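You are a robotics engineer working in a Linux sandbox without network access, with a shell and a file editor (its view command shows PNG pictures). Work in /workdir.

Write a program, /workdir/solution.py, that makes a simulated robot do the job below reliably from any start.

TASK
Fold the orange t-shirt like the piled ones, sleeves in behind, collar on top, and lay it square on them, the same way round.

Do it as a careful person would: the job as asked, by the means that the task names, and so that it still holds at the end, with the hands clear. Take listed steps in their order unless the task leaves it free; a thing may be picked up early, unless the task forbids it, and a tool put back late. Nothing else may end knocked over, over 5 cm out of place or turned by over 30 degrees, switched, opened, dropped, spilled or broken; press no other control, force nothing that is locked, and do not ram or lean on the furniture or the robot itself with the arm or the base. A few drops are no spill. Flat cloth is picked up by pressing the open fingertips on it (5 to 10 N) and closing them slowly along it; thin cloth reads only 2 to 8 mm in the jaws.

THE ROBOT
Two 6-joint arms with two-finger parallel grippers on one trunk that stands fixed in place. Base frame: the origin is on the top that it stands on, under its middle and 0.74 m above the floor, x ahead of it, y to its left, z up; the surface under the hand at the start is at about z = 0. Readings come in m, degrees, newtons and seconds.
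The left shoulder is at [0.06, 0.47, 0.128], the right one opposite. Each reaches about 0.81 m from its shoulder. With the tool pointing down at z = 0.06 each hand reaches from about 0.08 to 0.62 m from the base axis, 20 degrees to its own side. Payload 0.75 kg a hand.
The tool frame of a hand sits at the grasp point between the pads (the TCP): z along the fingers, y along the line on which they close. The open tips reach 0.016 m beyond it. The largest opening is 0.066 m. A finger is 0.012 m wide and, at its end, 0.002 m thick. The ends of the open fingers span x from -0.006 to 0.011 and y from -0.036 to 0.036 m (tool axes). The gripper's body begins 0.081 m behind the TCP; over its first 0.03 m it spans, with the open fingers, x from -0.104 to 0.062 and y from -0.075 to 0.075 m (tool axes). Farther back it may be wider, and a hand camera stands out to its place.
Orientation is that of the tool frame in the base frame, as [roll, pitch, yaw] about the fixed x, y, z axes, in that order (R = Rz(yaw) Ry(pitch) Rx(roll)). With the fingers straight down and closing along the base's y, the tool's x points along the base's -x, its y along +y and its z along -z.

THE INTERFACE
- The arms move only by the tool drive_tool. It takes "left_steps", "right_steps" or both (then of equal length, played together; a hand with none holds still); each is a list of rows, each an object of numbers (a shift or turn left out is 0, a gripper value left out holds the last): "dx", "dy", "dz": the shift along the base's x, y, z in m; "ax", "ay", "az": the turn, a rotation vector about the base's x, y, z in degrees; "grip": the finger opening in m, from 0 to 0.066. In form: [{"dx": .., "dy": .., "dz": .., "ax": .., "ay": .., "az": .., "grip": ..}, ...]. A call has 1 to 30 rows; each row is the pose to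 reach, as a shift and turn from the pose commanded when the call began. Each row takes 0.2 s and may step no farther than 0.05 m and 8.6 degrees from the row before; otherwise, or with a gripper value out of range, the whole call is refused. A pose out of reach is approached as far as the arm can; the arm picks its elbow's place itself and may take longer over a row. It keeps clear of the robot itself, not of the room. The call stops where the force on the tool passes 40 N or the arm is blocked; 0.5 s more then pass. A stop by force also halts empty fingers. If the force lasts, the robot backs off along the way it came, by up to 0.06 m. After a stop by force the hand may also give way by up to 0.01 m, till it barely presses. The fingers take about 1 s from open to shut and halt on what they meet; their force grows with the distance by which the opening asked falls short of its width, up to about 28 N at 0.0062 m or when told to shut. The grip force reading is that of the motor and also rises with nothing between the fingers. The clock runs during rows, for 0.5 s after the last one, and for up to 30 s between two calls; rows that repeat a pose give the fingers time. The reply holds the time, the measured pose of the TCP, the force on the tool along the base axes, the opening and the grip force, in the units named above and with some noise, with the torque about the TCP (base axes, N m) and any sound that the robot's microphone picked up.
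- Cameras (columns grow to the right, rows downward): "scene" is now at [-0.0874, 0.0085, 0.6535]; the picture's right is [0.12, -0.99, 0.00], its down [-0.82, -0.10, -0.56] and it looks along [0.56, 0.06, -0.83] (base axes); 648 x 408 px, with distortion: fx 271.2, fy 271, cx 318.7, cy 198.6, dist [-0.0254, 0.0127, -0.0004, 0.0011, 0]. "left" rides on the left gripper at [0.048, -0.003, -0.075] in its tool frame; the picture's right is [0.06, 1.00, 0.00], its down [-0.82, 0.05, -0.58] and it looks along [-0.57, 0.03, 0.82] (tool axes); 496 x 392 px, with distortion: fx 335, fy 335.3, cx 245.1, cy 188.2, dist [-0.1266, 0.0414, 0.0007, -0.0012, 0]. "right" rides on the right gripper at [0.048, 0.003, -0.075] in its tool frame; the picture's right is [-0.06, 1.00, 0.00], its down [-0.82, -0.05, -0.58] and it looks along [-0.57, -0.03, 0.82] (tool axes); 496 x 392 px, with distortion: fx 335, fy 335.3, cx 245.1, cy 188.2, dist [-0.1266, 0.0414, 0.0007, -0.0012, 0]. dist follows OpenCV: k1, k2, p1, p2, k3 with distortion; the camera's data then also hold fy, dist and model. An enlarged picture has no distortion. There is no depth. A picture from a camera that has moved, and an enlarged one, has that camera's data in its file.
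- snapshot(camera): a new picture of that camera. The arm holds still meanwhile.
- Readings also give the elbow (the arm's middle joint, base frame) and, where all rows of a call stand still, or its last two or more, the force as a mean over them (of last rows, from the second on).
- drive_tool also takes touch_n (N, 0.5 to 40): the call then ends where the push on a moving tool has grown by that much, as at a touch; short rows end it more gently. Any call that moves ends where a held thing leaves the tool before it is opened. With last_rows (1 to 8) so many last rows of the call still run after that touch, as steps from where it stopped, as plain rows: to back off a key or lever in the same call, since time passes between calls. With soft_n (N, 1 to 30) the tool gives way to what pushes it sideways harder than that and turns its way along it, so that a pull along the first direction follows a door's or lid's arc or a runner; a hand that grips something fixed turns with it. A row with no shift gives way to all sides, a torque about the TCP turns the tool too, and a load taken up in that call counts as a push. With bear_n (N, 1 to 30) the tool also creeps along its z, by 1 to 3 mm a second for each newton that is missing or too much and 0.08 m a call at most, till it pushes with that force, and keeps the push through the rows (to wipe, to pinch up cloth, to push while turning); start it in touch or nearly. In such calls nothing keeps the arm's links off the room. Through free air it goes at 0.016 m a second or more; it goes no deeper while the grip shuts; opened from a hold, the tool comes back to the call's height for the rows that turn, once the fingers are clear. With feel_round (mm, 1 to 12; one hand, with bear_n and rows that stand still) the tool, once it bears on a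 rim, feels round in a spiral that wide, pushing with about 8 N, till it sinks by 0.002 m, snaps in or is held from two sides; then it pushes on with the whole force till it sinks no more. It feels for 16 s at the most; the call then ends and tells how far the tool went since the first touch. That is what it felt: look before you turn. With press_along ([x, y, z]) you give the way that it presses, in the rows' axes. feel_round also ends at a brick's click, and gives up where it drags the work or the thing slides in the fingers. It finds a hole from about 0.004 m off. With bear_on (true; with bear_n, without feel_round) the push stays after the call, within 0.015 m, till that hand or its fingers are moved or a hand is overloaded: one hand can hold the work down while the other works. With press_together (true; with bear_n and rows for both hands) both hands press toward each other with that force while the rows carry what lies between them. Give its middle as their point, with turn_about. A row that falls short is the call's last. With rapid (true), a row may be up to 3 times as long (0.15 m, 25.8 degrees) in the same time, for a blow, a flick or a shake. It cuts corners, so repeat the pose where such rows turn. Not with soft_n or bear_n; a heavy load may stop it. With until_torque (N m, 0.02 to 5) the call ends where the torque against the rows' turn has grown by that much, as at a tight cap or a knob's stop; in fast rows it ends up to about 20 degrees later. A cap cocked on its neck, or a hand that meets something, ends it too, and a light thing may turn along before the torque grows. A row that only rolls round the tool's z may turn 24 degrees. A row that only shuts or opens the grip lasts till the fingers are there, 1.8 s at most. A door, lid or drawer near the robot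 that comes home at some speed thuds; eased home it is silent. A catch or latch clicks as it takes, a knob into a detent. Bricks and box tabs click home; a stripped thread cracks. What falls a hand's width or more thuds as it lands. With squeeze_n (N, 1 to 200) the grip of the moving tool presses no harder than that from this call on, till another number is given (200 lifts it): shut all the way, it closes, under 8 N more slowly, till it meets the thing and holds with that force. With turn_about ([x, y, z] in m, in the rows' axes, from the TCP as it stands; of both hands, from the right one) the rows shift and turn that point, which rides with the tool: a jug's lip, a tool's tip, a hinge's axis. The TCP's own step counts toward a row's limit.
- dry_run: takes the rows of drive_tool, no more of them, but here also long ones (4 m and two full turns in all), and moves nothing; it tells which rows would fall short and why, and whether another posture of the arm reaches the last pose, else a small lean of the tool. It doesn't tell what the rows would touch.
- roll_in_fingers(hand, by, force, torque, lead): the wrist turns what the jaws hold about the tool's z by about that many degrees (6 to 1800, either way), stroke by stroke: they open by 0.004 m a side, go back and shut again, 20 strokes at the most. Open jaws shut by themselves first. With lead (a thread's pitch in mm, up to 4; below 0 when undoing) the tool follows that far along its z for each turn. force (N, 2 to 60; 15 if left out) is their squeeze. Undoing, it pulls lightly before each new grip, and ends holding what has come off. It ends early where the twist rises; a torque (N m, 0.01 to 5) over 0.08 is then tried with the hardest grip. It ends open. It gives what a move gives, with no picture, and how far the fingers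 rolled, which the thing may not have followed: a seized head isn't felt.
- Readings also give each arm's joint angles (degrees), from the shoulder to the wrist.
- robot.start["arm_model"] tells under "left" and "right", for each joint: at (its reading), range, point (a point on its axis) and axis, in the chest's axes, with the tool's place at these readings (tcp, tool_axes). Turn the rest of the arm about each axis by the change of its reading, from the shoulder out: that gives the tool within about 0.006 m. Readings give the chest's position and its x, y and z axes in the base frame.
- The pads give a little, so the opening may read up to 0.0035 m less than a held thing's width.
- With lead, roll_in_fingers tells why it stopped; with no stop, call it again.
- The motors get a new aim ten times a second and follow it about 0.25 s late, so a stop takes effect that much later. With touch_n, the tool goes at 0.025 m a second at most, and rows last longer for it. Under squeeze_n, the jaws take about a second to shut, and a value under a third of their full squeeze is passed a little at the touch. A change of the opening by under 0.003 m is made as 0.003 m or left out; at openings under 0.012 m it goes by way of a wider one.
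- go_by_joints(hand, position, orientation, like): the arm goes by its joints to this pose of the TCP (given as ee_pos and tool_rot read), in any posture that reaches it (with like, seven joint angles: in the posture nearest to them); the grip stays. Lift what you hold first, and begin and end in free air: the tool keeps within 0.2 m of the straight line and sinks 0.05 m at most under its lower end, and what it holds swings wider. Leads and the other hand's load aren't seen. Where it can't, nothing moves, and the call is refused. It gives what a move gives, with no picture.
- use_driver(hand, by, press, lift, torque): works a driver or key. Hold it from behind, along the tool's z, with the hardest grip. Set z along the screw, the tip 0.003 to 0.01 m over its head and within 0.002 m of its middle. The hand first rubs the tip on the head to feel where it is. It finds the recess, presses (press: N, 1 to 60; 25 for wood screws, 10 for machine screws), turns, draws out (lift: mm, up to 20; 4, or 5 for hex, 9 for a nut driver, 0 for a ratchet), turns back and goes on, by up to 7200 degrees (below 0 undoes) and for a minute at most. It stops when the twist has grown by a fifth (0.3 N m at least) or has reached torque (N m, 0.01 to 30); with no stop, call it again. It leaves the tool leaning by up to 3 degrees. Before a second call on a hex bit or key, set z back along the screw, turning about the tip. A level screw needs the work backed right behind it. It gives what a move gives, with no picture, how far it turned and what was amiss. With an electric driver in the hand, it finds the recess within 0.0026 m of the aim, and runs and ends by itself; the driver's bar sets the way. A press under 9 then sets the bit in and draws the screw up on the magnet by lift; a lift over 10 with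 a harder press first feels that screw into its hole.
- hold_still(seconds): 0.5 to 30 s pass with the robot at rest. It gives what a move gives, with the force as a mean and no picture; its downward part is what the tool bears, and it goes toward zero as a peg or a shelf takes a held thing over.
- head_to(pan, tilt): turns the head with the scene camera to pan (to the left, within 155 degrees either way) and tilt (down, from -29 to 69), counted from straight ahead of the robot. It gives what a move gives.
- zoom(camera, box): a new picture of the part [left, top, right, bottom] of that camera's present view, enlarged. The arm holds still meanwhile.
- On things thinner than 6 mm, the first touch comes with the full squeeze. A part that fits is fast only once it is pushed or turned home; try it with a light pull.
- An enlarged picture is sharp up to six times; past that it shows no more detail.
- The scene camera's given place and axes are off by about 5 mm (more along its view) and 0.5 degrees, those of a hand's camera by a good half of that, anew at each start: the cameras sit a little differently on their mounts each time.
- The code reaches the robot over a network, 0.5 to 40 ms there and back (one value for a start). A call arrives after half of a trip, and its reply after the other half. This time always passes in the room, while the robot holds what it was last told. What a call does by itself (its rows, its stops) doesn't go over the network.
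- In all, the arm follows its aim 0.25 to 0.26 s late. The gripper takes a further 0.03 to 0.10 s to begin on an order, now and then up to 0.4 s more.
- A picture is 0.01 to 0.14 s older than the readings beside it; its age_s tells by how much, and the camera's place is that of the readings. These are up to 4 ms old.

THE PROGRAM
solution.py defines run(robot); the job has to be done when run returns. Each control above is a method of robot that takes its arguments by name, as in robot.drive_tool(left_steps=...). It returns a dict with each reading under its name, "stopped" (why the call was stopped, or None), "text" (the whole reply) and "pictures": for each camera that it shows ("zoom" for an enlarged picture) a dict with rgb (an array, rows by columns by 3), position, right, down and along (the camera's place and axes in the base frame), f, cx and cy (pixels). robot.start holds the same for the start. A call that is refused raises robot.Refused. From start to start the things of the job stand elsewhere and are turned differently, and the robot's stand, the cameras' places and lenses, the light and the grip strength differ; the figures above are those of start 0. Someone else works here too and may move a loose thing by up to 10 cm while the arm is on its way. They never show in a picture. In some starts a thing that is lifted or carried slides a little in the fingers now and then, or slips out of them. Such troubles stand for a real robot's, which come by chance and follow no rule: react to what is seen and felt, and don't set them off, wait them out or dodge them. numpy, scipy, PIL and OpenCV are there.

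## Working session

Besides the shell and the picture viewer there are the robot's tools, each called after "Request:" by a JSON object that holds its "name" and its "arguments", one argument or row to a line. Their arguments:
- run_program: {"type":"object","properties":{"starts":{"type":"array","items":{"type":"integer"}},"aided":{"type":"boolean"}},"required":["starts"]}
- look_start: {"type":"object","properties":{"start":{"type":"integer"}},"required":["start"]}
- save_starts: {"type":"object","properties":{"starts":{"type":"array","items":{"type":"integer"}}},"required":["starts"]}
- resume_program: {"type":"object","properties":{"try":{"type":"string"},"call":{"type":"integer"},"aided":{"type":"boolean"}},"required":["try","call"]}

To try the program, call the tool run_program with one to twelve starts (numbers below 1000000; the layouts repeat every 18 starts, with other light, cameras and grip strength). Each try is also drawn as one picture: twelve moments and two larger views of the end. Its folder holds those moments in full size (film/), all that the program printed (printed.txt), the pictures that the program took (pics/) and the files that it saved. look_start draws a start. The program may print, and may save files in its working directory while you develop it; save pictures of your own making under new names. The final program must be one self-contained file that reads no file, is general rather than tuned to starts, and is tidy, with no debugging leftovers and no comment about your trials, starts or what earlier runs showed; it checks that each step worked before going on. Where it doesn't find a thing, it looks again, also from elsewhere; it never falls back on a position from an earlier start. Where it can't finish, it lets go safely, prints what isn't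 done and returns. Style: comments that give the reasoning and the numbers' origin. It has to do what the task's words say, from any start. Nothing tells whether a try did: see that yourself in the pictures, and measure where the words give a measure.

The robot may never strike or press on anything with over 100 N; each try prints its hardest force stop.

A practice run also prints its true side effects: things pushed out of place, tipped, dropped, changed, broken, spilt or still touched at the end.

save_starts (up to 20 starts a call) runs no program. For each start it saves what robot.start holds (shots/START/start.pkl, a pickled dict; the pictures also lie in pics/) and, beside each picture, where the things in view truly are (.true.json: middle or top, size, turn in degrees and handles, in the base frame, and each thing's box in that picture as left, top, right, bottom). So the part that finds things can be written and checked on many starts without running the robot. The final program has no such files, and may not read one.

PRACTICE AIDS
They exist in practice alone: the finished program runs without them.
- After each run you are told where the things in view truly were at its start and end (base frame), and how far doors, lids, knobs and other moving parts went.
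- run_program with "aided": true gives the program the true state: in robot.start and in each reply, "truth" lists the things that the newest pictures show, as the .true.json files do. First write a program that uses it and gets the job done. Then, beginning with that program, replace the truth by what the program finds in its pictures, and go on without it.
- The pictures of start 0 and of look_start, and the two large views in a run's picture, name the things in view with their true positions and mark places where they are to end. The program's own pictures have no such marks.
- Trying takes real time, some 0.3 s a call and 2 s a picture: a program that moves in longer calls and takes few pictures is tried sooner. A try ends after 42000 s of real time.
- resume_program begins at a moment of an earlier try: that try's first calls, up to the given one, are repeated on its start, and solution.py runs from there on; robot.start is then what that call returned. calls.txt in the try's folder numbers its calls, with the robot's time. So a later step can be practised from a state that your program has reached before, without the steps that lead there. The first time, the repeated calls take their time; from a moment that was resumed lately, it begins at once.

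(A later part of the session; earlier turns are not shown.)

View /workdir/view/g1.png

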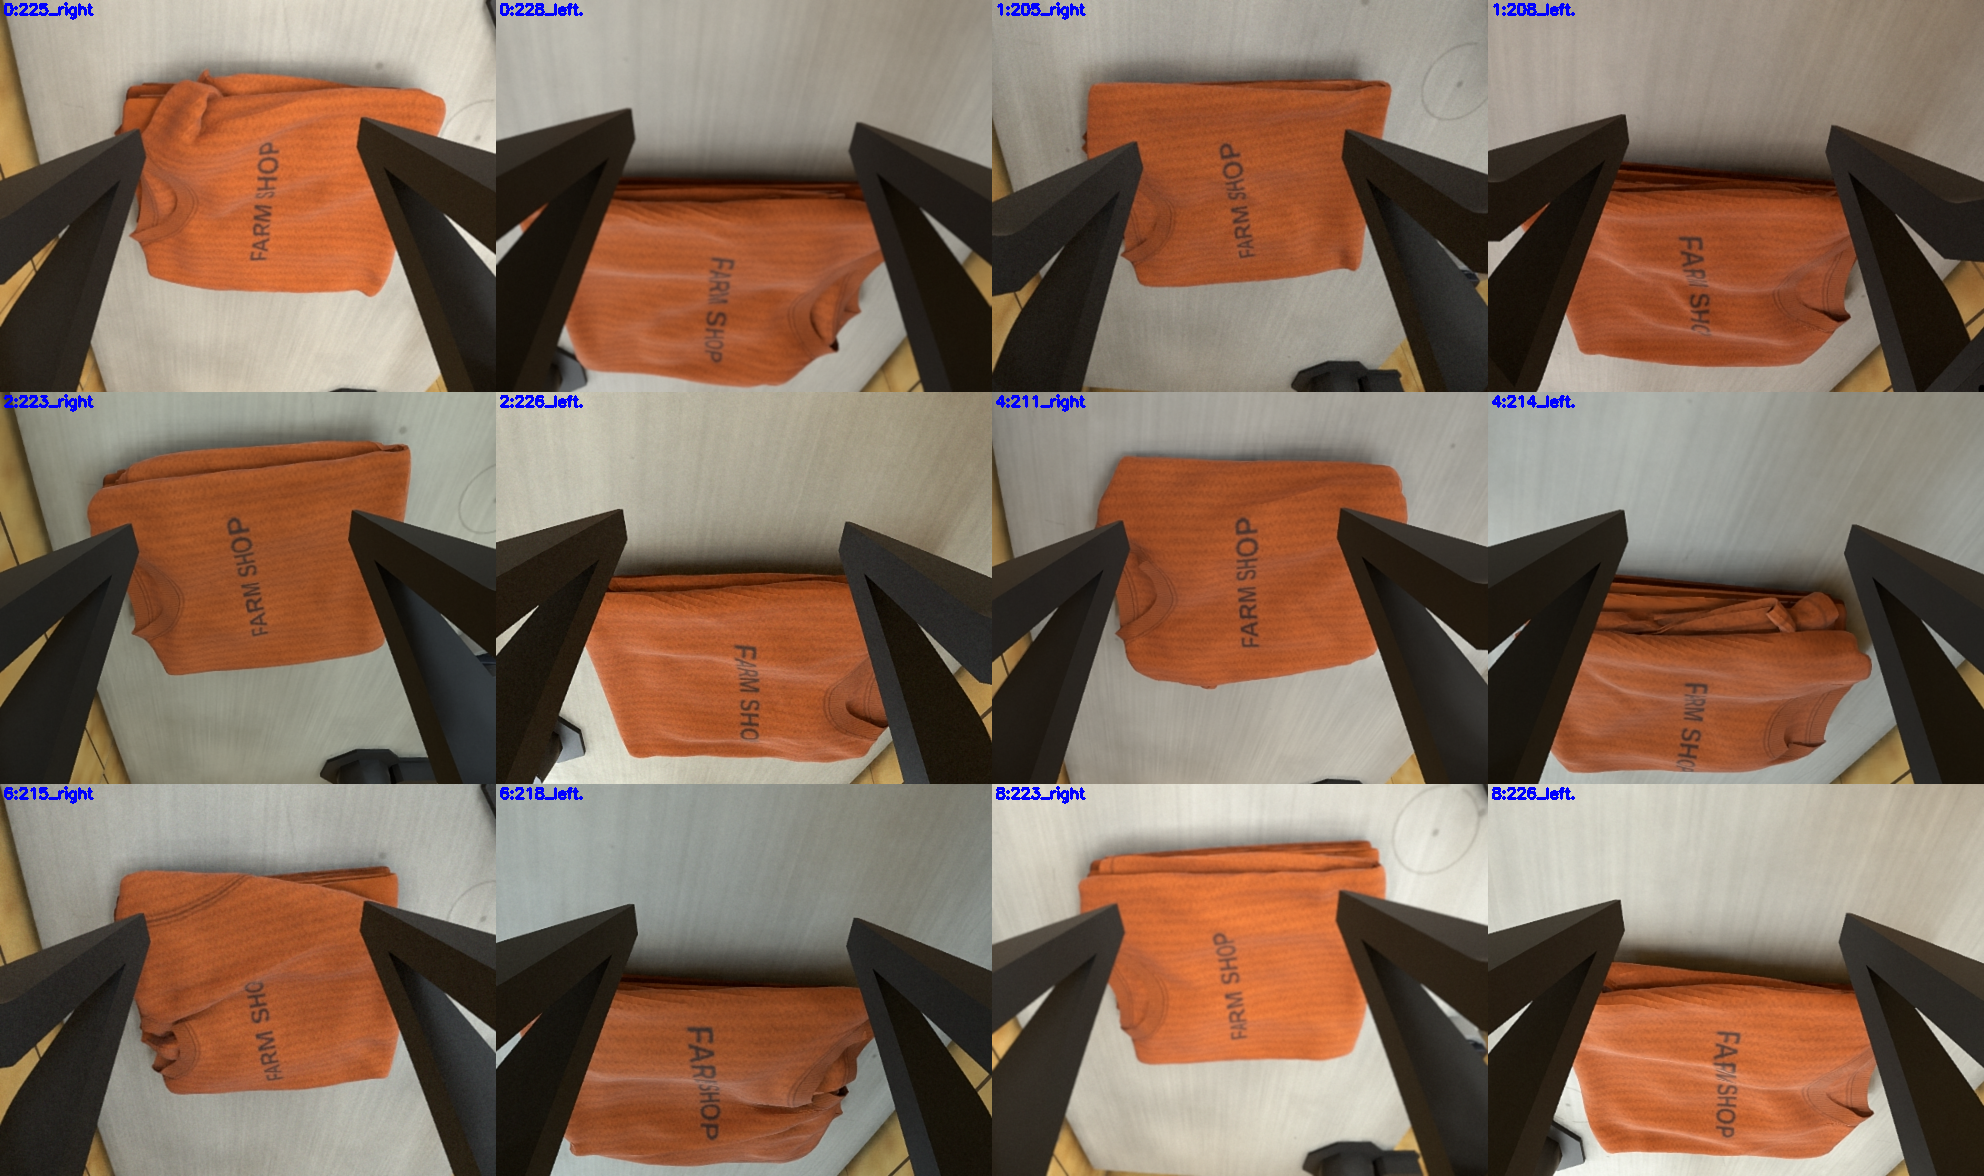

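View /workdir/view/g2.png

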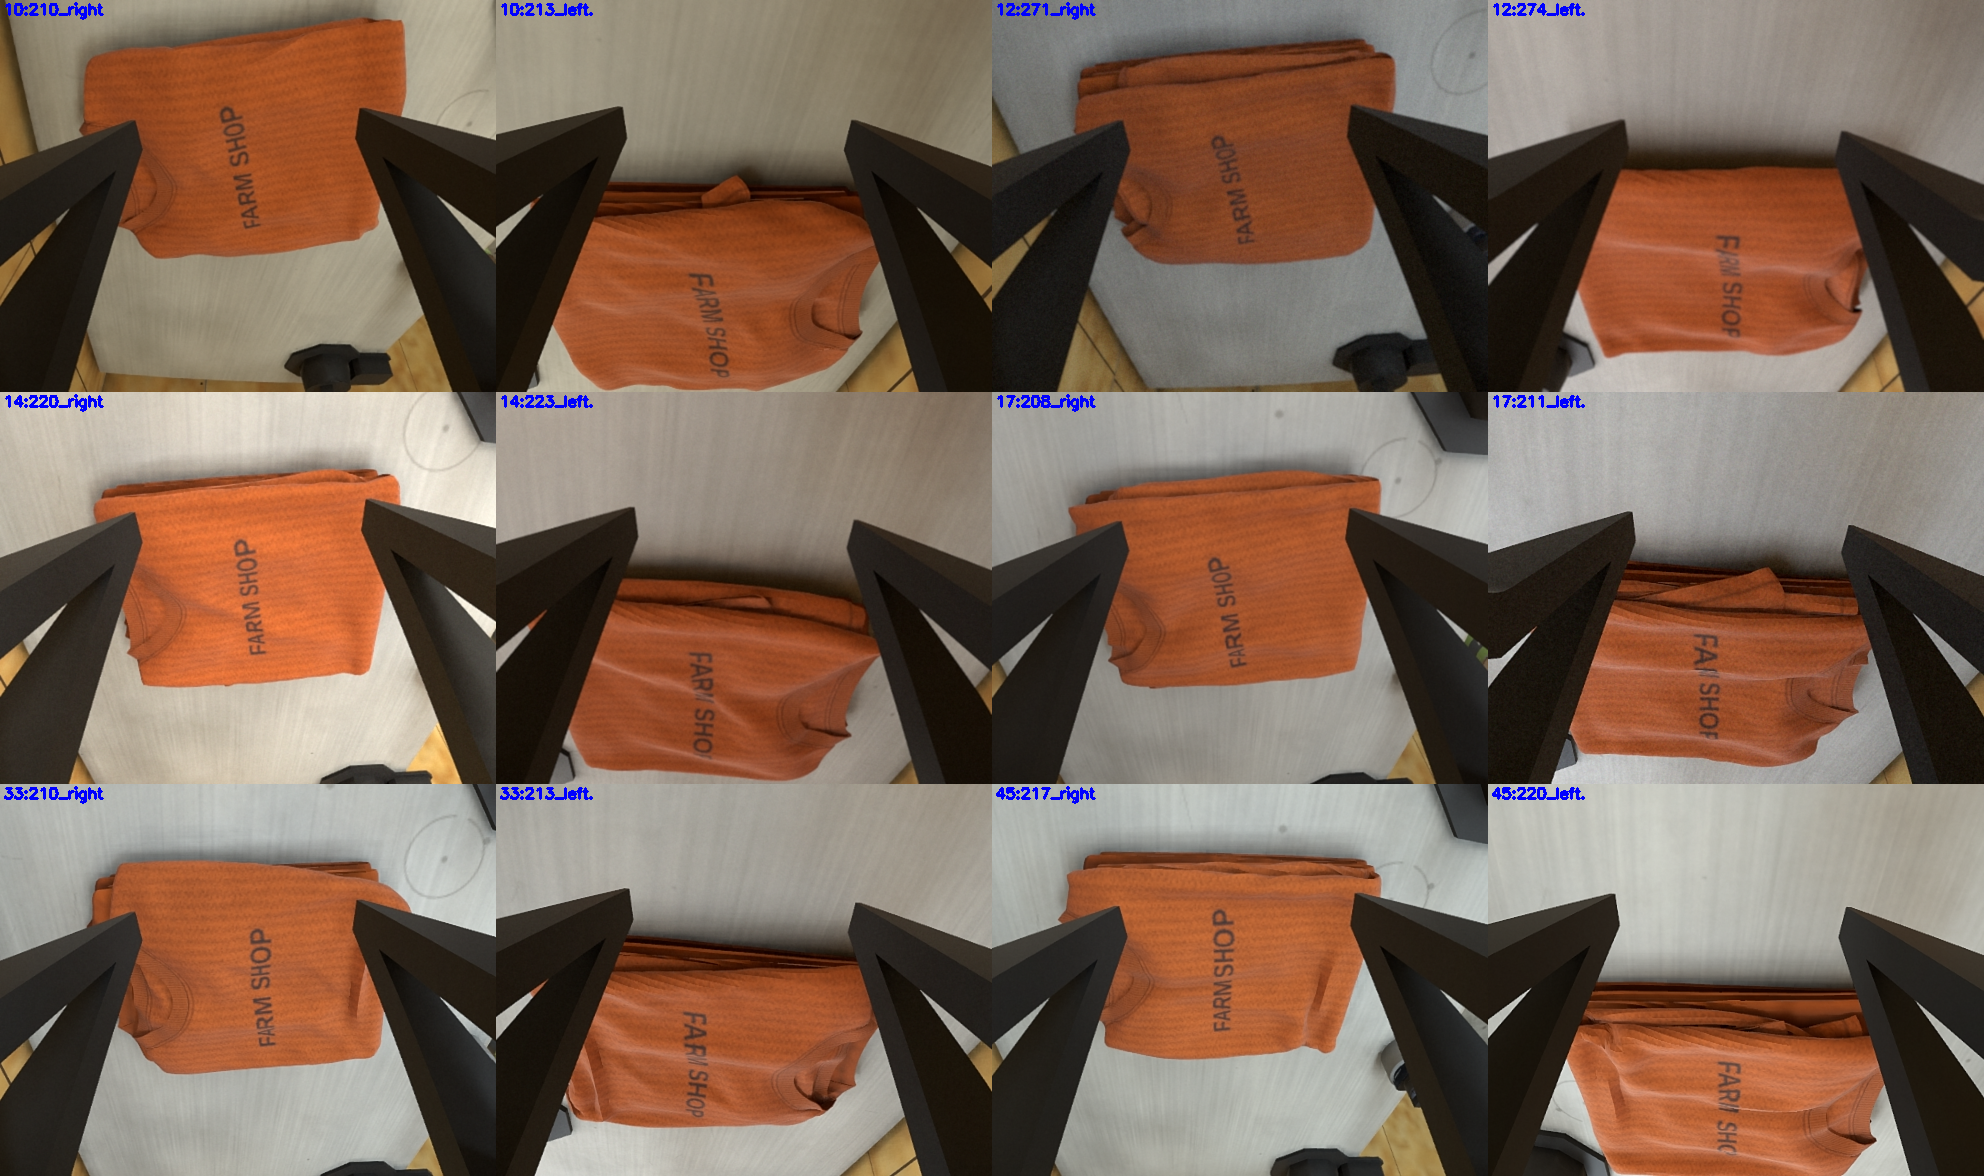

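```bash
cd /workdir && python dev/st.py 017 all 6 0.0018 0.05 0.65 -0.42 0.42 first_side && for s in 0 1 2 4 6 8 10 12 14 17 33 45; do echo "== $s $(head -1 runs/017_start$s/log.txt)"; grep -E '^Shape|  more|flap' runs/017_start$s/log.txt | sed 's/np.float64//g; s/array//g' | cut -c1-170; done
```

```text
== 0 {'margin': 0.03, 'flare': 15, 'askew': 0}
  more {'left': 0.05, 'right': 0.026635714285713985} [0.07642857 0.4211    ]
Shape Frame([ 0.369 -0.022], -6.9) length 0.622 widths 0.408 0.385 collar->low 0.116 ->high 0.292 notch 0.022 area 0.247
Shape Frame([ 0.36  -0.022], -5.3) length 0.670 widths 0.365 0.360 collar->low 0.115 ->high 0.250 notch 0.022 area 0.244
Shape Frame([ 0.36  -0.021], -4.8) length 0.673 widths 0.362 0.359 collar->low 0.113 ->high 0.249 notch 0.018 area 0.245
Shape Frame([ 0.36  -0.021], -4.9) length 0.673 widths 0.362 0.359 collar->low 0.113 ->high 0.249 notch 0.018 area 0.245
  flap {'left': ([ 0.09454898, -0.04853785]), 'right': ([ 0.06885559, -0.60602366])} {'left': (-45.49639181469212), 'right': 0.0} {'left': (0.26360623728376165), 'right':
  more {'left': 0.05672938907203471, 'right': 0.04131335230541446} [-0.0004679   0.30270103]
Shape Frame([ 0.317 -0.028], -3.6) length 0.673 widths 0.274 0.296 collar->low 0.108 ->high 0.165 notch 0.012 area 0.188
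Shape Frame([0.329 0.28 ], -4.2) length 0.664 widths 0.276 0.293 collar->low 0.102 ->high 0.175 notch 0.014 area 0.186
Shape Frame([0.329 0.28 ], -4.2) length 0.664 widths 0.276 0.293 collar->low 0.102 ->high 0.175 notch 0.014 area 0.186
Shape Frame([ 0.303 -0.032], 0.3) length 0.336 widths 0.295 0.335 collar->low 0.119 ->high 0.177 notch 0.016 area 0.102
Shape Frame([0.314 0.256], 14.3) length 0.331 widths 0.304 0.332 collar->low 0.124 ->high 0.180 notch 0.017 area 0.101
Shape Frame([0.314 0.256], 14.7) length 0.331 widths 0.305 0.332 collar->low 0.124 ->high 0.180 notch 0.017 area 0.101
== 1 {'margin': 0.045, 'askew': 10, 'droop': 0.05}
  more {'left': 0.05, 'right': 0.05} [0.02625    0.42514167]
Shape Frame([ 0.367 -0.007], -3.1) length 0.671 widths 0.408 0.396 collar->low 0.164 ->high 0.243 notch 0.026 area 0.270
Shape Frame([ 0.368 -0.007], -3.1) length 0.684 widths 0.406 0.391 collar->low 0.157 ->high 0.249 notch 0.025 area 0.274
Shape Frame([ 0.368 -0.007], -3.1) length 0.685 widths 0.406 0.391 collar->low 0.157 ->high 0.249 notch 0.026 area 0.274
  flap {'left': ([ 0.14044288, -0.09242557]), 'right': ([ 0.08935925, -0.61997443])} {'left': (-56.431558420313266), 'right': 0.0} {'left': (0.2855981098440357), 'right':
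  more {'left': 0.05837618318341353, 'right': 0.04146318911464619} [0.03343446 0.31279227]
Shape Frame([ 0.307 -0.007], -0.7) length 0.676 widths 0.292 0.281 collar->low 0.154 ->high 0.138 notch 0.024 area 0.191
Shape Frame([0.324 0.282], -2.8) length 0.677 widths 0.292 0.278 collar->low 0.159 ->high 0.133 notch 0.028 area 0.190
Shape Frame([0.324 0.282], -2.8) length 0.679 widths 0.292 0.278 collar->low 0.159 ->high 0.133 notch 0.030 area 0.190
Shape Frame([ 0.302 -0.056], 2.5) length 0.341 widths 0.289 0.311 collar->low 0.163 ->high 0.127 notch 0.021 area 0.099
Shape Frame([0.314 0.247], 14.1) length 0.338 widths 0.291 0.311 collar->low 0.160 ->high 0.131 notch 0.020 area 0.097
Shape Frame([0.314 0.247], 14.1) length 0.338 widths 0.291 0.311 collar->low 0.160 ->high 0.131 notch 0.020 area 0.097
== 2 {'margin': 0.045, 'flare': 12, 'askew': 10, 'pinch': 0.7}
  more {'left': 0.05, 'right': 0.003906547619047185} [0.00767857 0.39014167]
Shape Frame([0.354 0.002], -6.2) length 0.643 widths 0.373 0.384 collar->low 0.125 ->high 0.248 notch 0.026 area 0.247
Shape Frame([ 0.346 -0.01 ], -5.8) length 0.676 widths 0.342 0.359 collar->low 0.118 ->high 0.224 notch 0.025 area 0.245
Shape Frame([ 0.346 -0.01 ], -5.8) length 0.675 widths 0.343 0.359 collar->low 0.118 ->high 0.225 notch 0.024 area 0.245
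  flap {'left': ([ 0.12678254, -0.0756831 ]), 'right': ([ 0.07882341, -0.61052392])} {'left': (-51.32138382718418), 'right': 0.0} {'left': (0.2659181299484615), 'right': 
  more {'left': 0.03837223998071715, 'right': 0.044729831144464716} [-0.02455679  0.27963084]
Shape Frame([ 0.299 -0.013], -6.1) length 0.674 widths 0.274 0.284 collar->low 0.113 ->high 0.161 notch 0.024 area 0.185
Shape Frame([0.332 0.288], -5.3) length 0.678 widths 0.294 0.278 collar->low 0.119 ->high 0.175 notch 0.027 area 0.191
Shape Frame([0.332 0.288], -5.3) length 0.678 widths 0.294 0.278 collar->low 0.119 ->high 0.175 notch 0.026 area 0.191
Shape Frame([ 0.283 -0.034], -1.1) length 0.339 widths 0.296 0.313 collar->low 0.139 ->high 0.157 notch 0.018 area 0.099
Shape Frame([0.317 0.257], 12.4) length 0.338 widths 0.297 0.313 collar->low 0.135 ->high 0.162 notch 0.021 area 0.099
Shape Frame([0.317 0.257], 12.1) length 0.339 widths 0.297 0.313 collar->low 0.135 ->high 0.162 notch 0.021 area 0.099
== 4 {'margin': 0.06, 'extra': 0.038}
  more {'left': 0.038, 'right': 0.04246369047618992} [0.03196429 0.41634167]
Shape Frame([ 0.375 -0.004], -4.3) length 0.670 widths 0.434 0.377 collar->low 0.178 ->high 0.256 notch 0.022 area 0.261
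Shape Frame([ 0.375 -0.005], -4.3) length 0.687 widths 0.420 0.380 collar->low 0.168 ->high 0.252 notch 0.021 area 0.266
Shape Frame([ 0.375 -0.005], -4.2) length 0.687 widths 0.420 0.380 collar->low 0.168 ->high 0.252 notch 0.020 area 0.266
  flap {'left': ([ 0.09090828, -0.11516453]), 'right': ([ 0.08315554, -0.63295728])} {'left': (-44.46441714626653), 'right': 0.0} {'left': (0.2912658146004522), 'right': 
  more {'left': 0.05454497097706706, 'right': 0.04989332652529605} [0.01806496 0.31571517]
Shape Frame([ 0.326 -0.002], -1.3) length 0.677 widths 0.283 0.295 collar->low 0.170 ->high 0.112 notch 0.021 area 0.195
Shape Frame([0.324 0.283], -3.4) length 0.677 widths 0.285 0.289 collar->low 0.163 ->high 0.122 notch 0.025 area 0.193
Shape Frame([0.324 0.283], -3.4) length 0.676 widths 0.285 0.289 collar->low 0.162 ->high 0.122 notch 0.024 area 0.193
Shape Frame([ 0.288 -0.029], 3.9) length 0.341 widths 0.306 0.313 collar->low 0.183 ->high 0.124 notch 0.017 area 0.101
Shape Frame([0.31  0.253], 13.5) length 0.334 widths 0.315 0.310 collar->low 0.182 ->high 0.132 notch 0.020 area 0.100
Shape Frame([0.309 0.253], 13.5) length 0.334 widths 0.315 0.310 collar->low 0.182 ->high 0.132 notch 0.020 area 0.100
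== 6 {'margin': 0.06, 'flare': 10, 'extra': 0.062}
  more {'left': 0.062, 'right': 0.010712637362637278} [0.05159341 0.40606044]
Shape Frame([ 0.366 -0.022], -8.5) length 0.637 widths 0.376 0.389 collar->low 0.118 ->high 0.258 notch 0.019 area 0.240
Shape Frame([ 0.363 -0.025], -8.5) length 0.671 widths 0.383 0.381 collar->low 0.121 ->high 0.262 notch 0.014 area 0.251
Shape Frame([ 0.363 -0.021], -8.5) length 0.669 widths 0.382 0.373 collar->low 0.116 ->high 0.265 notch 0.012 area 0.248
Shape Frame([ 0.363 -0.021], -8.5) length 0.670 widths 0.380 0.374 collar->low 0.120 ->high 0.260 notch 0.013 area 0.248
  flap {'left': ([ 0.10662875, -0.1237651 ]), 'right': ([ 0.09793122, -0.60217387])} {'left': (-43.83748647528515), 'right': 0.0} {'left': (0.2671188111184575), 'right': 
  more {'left': 0.029107432708139203, 'right': 0.022698901098900603} [-0.01051282  0.27704176]
Shape Frame([ 0.316 -0.014], -6.1) length 0.667 widths 0.269 0.286 collar->low 0.131 ->high 0.137 notch 0.013 area 0.183
Shape Frame([0.332 0.281], -5.1) length 0.667 widths 0.269 0.280 collar->low 0.118 ->high 0.151 notch 0.016 area 0.183
Shape Frame([0.332 0.281], -5.1) length 0.667 widths 0.269 0.280 collar->low 0.118 ->high 0.151 notch 0.016 area 0.183
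Shape Frame([ 0.266 -0.031], -0.1) length 0.343 widths 0.282 0.299 collar->low 0.156 ->high 0.126 notch 0.015 area 0.097
Shape Frame([0.313 0.254], 12.1) length 0.336 widths 0.290 0.301 collar->low 0.158 ->high 0.133 notch 0.014 area 0.097
Shape Frame([0.313 0.254], 12.1) length 0.337 widths 0.290 0.301 collar->low 0.158 ->high 0.132 notch 0.015 area 0.097
== 8 {'margin': 0.075, 'droop': 0.05, 'pinch': 0.7}
  more {'left': 0.05, 'right': 0.01972261904761874} [0.05107143 0.41041667]
Shape Frame([0.358 0.009], -5.7) length 0.666 widths 0.400 0.391 collar->low 0.154 ->high 0.246 notch 0.020 area 0.265
Shape Frame([0.357 0.013], -5.6) length 0.682 widths 0.381 0.370 collar->low 0.146 ->high 0.235 notch 0.022 area 0.263
Shape Frame([0.357 0.013], -5.6) length 0.682 widths 0.381 0.370 collar->low 0.142 ->high 0.239 notch 0.022 area 0.263
  flap {'left': ([ 0.13377717, -0.09104766]), 'right': ([ 0.0937519 , -0.62292678])} {'left': (-60.092668012684555), 'right': 0.0} {'left': (0.27829738541090976), 'right'
  more {'left': 0.02269089956362469, 'right': 0.03710618342382421} [-0.00909307  0.28509725]
Shape Frame([0.302 0.013], -5.3) length 0.683 widths 0.287 0.281 collar->low 0.142 ->high 0.145 notch 0.023 area 0.191
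Shape Frame([0.326 0.285], -3.4) length 0.665 widths 0.290 0.279 collar->low 0.149 ->high 0.141 notch 0.014 area 0.189
Shape Frame([0.326 0.285], -3.3) length 0.665 widths 0.290 0.279 collar->low 0.141 ->high 0.149 notch 0.014 area 0.189
Shape Frame([ 0.303 -0.043], 3.7) length 0.347 widths 0.282 0.320 collar->low 0.165 ->high 0.116 notch 0.022 area 0.099
Shape Frame([0.315 0.254], 13.5) length 0.341 widths 0.286 0.318 collar->low 0.167 ->high 0.118 notch 0.021 area 0.098
Shape Frame([0.315 0.254], 13.5) length 0.342 widths 0.286 0.318 collar->low 0.168 ->high 0.118 notch 0.021 area 0.098
== 10 {'margin': 0.075, 'flare': 8}
  more {'left': 0.05, 'right': 0.05} [0.01527473 0.43495385]
Shape Frame([ 0.377 -0.003], -3.6) length 0.653 widths 0.418 0.405 collar->low 0.167 ->high 0.251 notch 0.024 area 0.255
Shape Frame([ 0.377 -0.005], -3.7) length 0.678 widths 0.411 0.401 collar->low 0.158 ->high 0.253 notch 0.025 area 0.261
Shape Frame([ 0.377 -0.005], -3.7) length 0.678 widths 0.412 0.401 collar->low 0.158 ->high 0.254 notch 0.024 area 0.261
  flap {'left': ([ 0.07348245, -0.1123434 ]), 'right': ([ 0.09358848, -0.62586368])} {'left': (-45.37063740443622), 'right': 0.0} {'left': (0.28609280096874423), 'right':
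  more {'left': 0.044089469042250765, 'right': 0.05615308571212605} [0.08659872 0.35470296]
Shape Frame([0.335 0.008], -3.2) length 0.674 widths 0.315 0.285 collar->low 0.162 ->high 0.153 notch 0.025 area 0.198
Shape Frame([0.33 0.29], -3.5) length 0.684 widths 0.310 0.280 collar->low 0.156 ->high 0.154 notch 0.032 area 0.197
Shape Frame([0.33 0.29], -3.4) length 0.685 widths 0.309 0.281 collar->low 0.160 ->high 0.149 notch 0.032 area 0.197
Shape Frame([ 0.315 -0.049], -3.4) length 0.334 widths 0.301 0.339 collar->low 0.135 ->high 0.167 notch 0.019 area 0.103
Shape Frame([0.322 0.247], 14.0) length 0.330 widths 0.315 0.335 collar->low 0.152 ->high 0.163 notch 0.021 area 0.103
Shape Frame([0.322 0.247], 14.1) length 0.330 widths 0.311 0.336 collar->low 0.144 ->high 0.167 notch 0.021 area 0.103
== 12 {'margin': 0.06, 'flare': 10, 'droop': 0.05}
  more {'left': 0.05, 'right': 0.048384082584082} [0.00723277 0.41225338]
Shape Frame([0.351 0.002], -2.9) length 0.622 widths 0.381 0.393 collar->low 0.134 ->high 0.247 notch 0.027 area 0.242
Shape Frame([ 0.349 -0.004], -1.5) length 0.663 widths 0.343 0.372 collar->low 0.122 ->high 0.220 notch 0.023 area 0.247
Shape Frame([ 0.341 -0.009], -1.1) length 0.666 widths 0.313 0.354 collar->low 0.112 ->high 0.202 notch 0.024 area 0.235
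Shape Frame([ 0.343 -0.012], -0.4) length 0.669 widths 0.316 0.355 collar->low 0.112 ->high 0.205 notch 0.024 area 0.237
Shape Frame([ 0.343 -0.012], -0.6) length 0.669 widths 0.317 0.355 collar->low 0.112 ->high 0.205 notch 0.023 area 0.237
  flap {'left': ([ 0.10911662, -0.07052205]), 'right': ([ 0.07281488, -0.60745042])} {'left': (-49.49307752953024), 'right': 0.0} {'left': (0.2626305314083278), 'right': 
  more {'left': 0.004118118897574519, 'right': 0.01559136639422598} [-0.03538165  0.25856669]
Shape Frame([ 0.299 -0.019], -1.1) length 0.669 widths 0.255 0.279 collar->low 0.111 ->high 0.144 notch 0.022 area 0.180
Shape Frame([0.331 0.287], -5.6) length 0.676 widths 0.286 0.275 collar->low 0.129 ->high 0.157 notch 0.027 area 0.188
Shape Frame([0.331 0.287], -5.6) length 0.675 widths 0.286 0.275 collar->low 0.129 ->high 0.156 notch 0.026 area 0.188
Shape Frame([ 0.297 -0.031], 1.1) length 0.338 widths 0.306 0.320 collar->low 0.149 ->high 0.157 notch 0.020 area 0.102
Shape Frame([0.315 0.258], 12.2) length 0.335 widths 0.312 0.318 collar->low 0.153 ->high 0.159 notch 0.020 area 0.101
Shape Frame([0.315 0.258], 12.3) length 0.335 widths 0.312 0.318 collar->low 0.157 ->high 0.155 notch 0.020 area 0.101
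== 14 {'margin': 0.045, 'flare': 12, 'askew': 10, 'extra': 0.062}
  more {'left': 0.062, 'right': 0.03331964285714273} [0.02303571 0.409225  ]
Shape Frame([ 0.365 -0.011], -6.5) length 0.658 widths 0.390 0.385 collar->low 0.126 ->high 0.264 notch 0.018 area 0.249
Shape Frame([ 0.363 -0.014], -5.6) length 0.685 widths 0.373 0.381 collar->low 0.129 ->high 0.244 notch 0.017 area 0.254
Shape Frame([ 0.363 -0.014], -5.6) length 0.685 widths 0.373 0.381 collar->low 0.129 ->high 0.244 notch 0.017 area 0.254
  flap {'left': ([ 0.08420393, -0.0896071 ]), 'right': ([ 0.09135233, -0.61687427])} {'left': (-44.92071299186563), 'right': 0.0} {'left': (0.2714634881165424), 'right': 
  more {'left': 0.05052235831690567, 'right': 0.017811847897170052} [0.07965652 0.32869983]
Shape Frame([ 0.324 -0.006], -4.3) length 0.681 widths 0.298 0.285 collar->low 0.143 ->high 0.155 notch 0.019 area 0.193
Shape Frame([0.329 0.256], -3.1) length 0.610 widths 0.291 0.282 collar->low 0.157 ->high 0.134 notch 0.015 area 0.175
Shape Frame([0.329 0.256], -3.1) length 0.609 widths 0.290 0.282 collar->low 0.153 ->high 0.138 notch 0.014 area 0.175
Shape Frame([ 0.307 -0.034], -0.8) length 0.348 widths 0.302 0.314 collar->low 0.156 ->high 0.146 notch 0.018 area 0.102
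Shape Frame([0.317 0.248], 13.6) length 0.340 widths 0.308 0.314 collar->low 0.154 ->high 0.154 notch 0.018 area 0.101
Shape Frame([0.316 0.248], 13.6) length 0.340 widths 0.308 0.314 collar->low 0.154 ->high 0.154 notch 0.018 area 0.101
== 17 {'margin': 0.06, 'stretch': 0.0}
  more {'left': 0.05, 'right': 0.031323214285714274} [0.03267857 0.410975  ]
Shape Frame([ 0.358 -0.011], -4.6) length 0.678 widths 0.405 0.389 collar->low 0.142 ->high 0.263 notch 0.019 area 0.258
Shape Frame([ 0.358 -0.011], -4.6) length 0.678 widths 0.404 0.389 collar->low 0.142 ->high 0.263 notch 0.019 area 0.258
  flap {'left': ([ 0.0802866 , -0.10268202]), 'right': ([ 0.10625586, -0.60673998])} {'left': (-44.444793488705955), 'right': 0.0} {'left': (0.2780048404275326), 'right':
  more {'left': 0.048171959866082706, 'right': 0.043593197810983475} [0.01917569 0.30530201]
Shape Frame([ 0.31  -0.006], -2.2) length 0.679 widths 0.290 0.279 collar->low 0.151 ->high 0.139 notch 0.017 area 0.187
Shape Frame([0.333 0.284], -3.7) length 0.655 widths 0.285 0.276 collar->low 0.129 ->high 0.156 notch 0.008 area 0.185
Shape Frame([0.334 0.284], -3.7) length 0.655 widths 0.285 0.276 collar->low 0.125 ->high 0.160 notch 0.008 area 0.185
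Shape Frame([ 0.288 -0.013], 5.4) length 0.351 widths 0.282 0.321 collar->low 0.180 ->high 0.102 notch 0.020 area 0.102
Shape Frame([0.318 0.256], 11.2) length 0.350 widths 0.297 0.307 collar->low 0.176 ->high 0.121 notch 0.019 area 0.101
Shape Frame([0.318 0.256], 11.4) length 0.351 widths 0.296 0.307 collar->low 0.175 ->high 0.121 notch 0.020 area 0.101
== 33 {'margin': 0.06}
  more {'left': 0.05, 'right': 0.013763690476190193} [0.02196429 0.39914167]
Shape Frame([ 0.345 -0.007], -4.7) length 0.657 widths 0.378 0.393 collar->low 0.119 ->high 0.259 notch 0.019 area 0.249
Shape Frame([ 0.343 -0.01 ], -4.3) length 0.679 widths 0.362 0.388 collar->low 0.117 ->high 0.245 notch 0.016 area 0.253
Shape Frame([ 0.343 -0.01 ], -4.3) length 0.679 widths 0.363 0.388 collar->low 0.117 ->high 0.245 notch 0.016 area 0.253
  flap {'left': ([ 0.10894066, -0.13899955]), 'right': ([ 0.11505771, -0.6098756 ])} {'left': (-45.275689819085756), 'right': 0.0} {'left': (0.26543317381293546), 'right'
  more {'left': 0.008243041998242107, 'right': 0.0} [-0.01163761  0.26485644]
Shape Frame([0.295 0.003], -4.0) length 0.676 widths 0.267 0.273 collar->low 0.127 ->high 0.140 notch 0.017 area 0.183
Shape Frame([0.332 0.281], -4.1) length 0.647 widths 0.260 0.270 collar->low 0.123 ->high 0.137 notch 0.008 area 0.175
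Shape Frame([0.332 0.281], -4.1) length 0.646 widths 0.260 0.270 collar->low 0.126 ->high 0.133 notch 0.007 area 0.175
Shape Frame([ 0.291 -0.016], 3.4) length 0.329 widths 0.281 0.290 collar->low 0.135 ->high 0.146 notch 0.017 area 0.092
Shape Frame([0.32  0.256], 11.1) length 0.325 widths 0.293 0.289 collar->low 0.137 ->high 0.156 notch 0.019 area 0.092
Shape Frame([0.32  0.256], 11.2) length 0.325 widths 0.292 0.289 collar->low 0.137 ->high 0.155 notch 0.018 area 0.092
== 45 {'margin': 0.075}
  more {'left': 0.05, 'right': 0.013806547619047316} [-0.02232143  0.38654167]
Shape Frame([ 0.366 -0.001], -5.7) length 0.655 widths 0.377 0.383 collar->low 0.124 ->high 0.254 notch 0.020 area 0.250
Shape Frame([ 0.366 -0.002], -5.5) length 0.684 widths 0.370 0.378 collar->low 0.125 ->high 0.245 notch 0.018 area 0.258
Shape Frame([ 0.366 -0.002], -5.5) length 0.684 widths 0.370 0.378 collar->low 0.121 ->high 0.249 notch 0.018 area 0.258
  flap {'left': ([ 0.12236594, -0.07775361]), 'right': ([ 0.09042696, -0.61973169])} {'left': (-44.610404408795546), 'right': 0.0} {'left': (0.2673207929294647), 'right':
  more {'left': 0.05994092230244252, 'right': 0.03296827304157157} [0.00890207 0.29382538]
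Shape Frame([0.313 0.003], -4.1) length 0.678 widths 0.272 0.273 collar->low 0.131 ->high 0.141 notch 0.018 area 0.182
Shape Frame([0.324 0.278], -2.8) length 0.670 widths 0.271 0.273 collar->low 0.131 ->high 0.140 notch 0.019 area 0.181
Shape Frame([0.324 0.278], -2.8) length 0.670 widths 0.272 0.272 collar->low 0.132 ->high 0.141 notch 0.020 area 0.181
Shape Frame([ 0.315 -0.029], -2.8) length 0.347 widths 0.289 0.286 collar->low 0.141 ->high 0.148 notch 0.019 area 0.096
Shape Frame([0.313 0.24 ], 15.9) length 0.344 widths 0.295 0.285 collar->low 0.143 ->high 0.151 notch 0.018 area 0.095
Shape Frame([0.313 0.24 ], 15.9) length 0.344 widths 0.294 0.285 collar->low 0.143 ->high 0.151 notch 0.019 area 0.095
```

View /workdir/view/t.png

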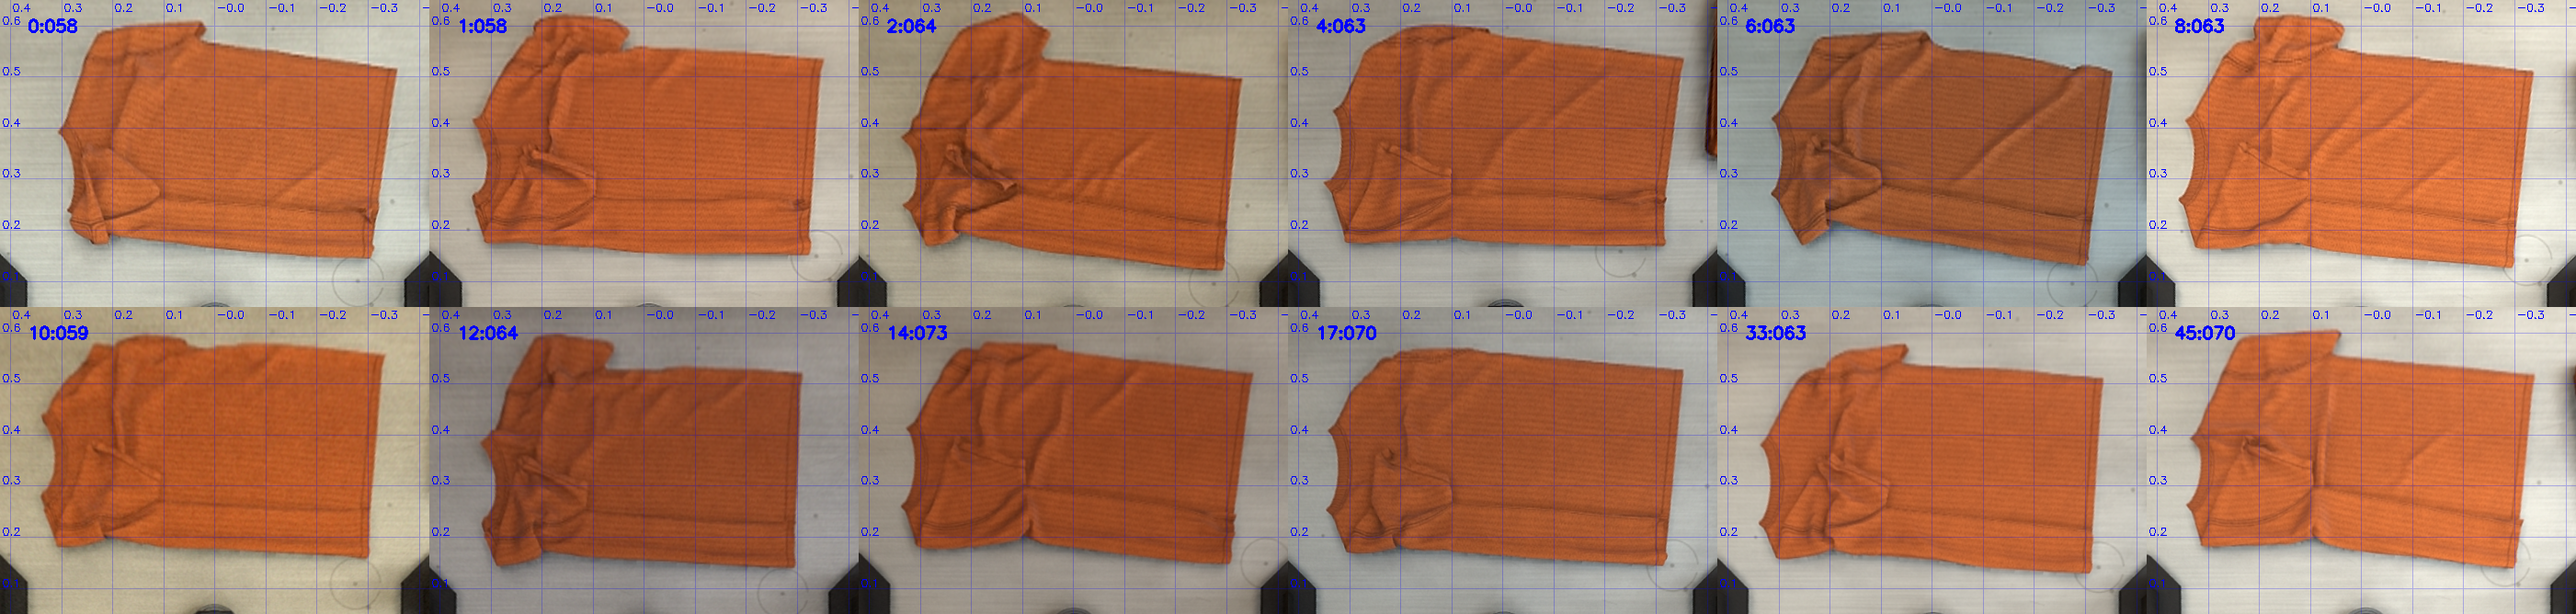

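```bash
cd /workdir && python dev/ph.py 017 0,2,6,12,4,8 420 'first_side' scene 60,0,560,408 1,2,3,4
```

```text
(no output)
```

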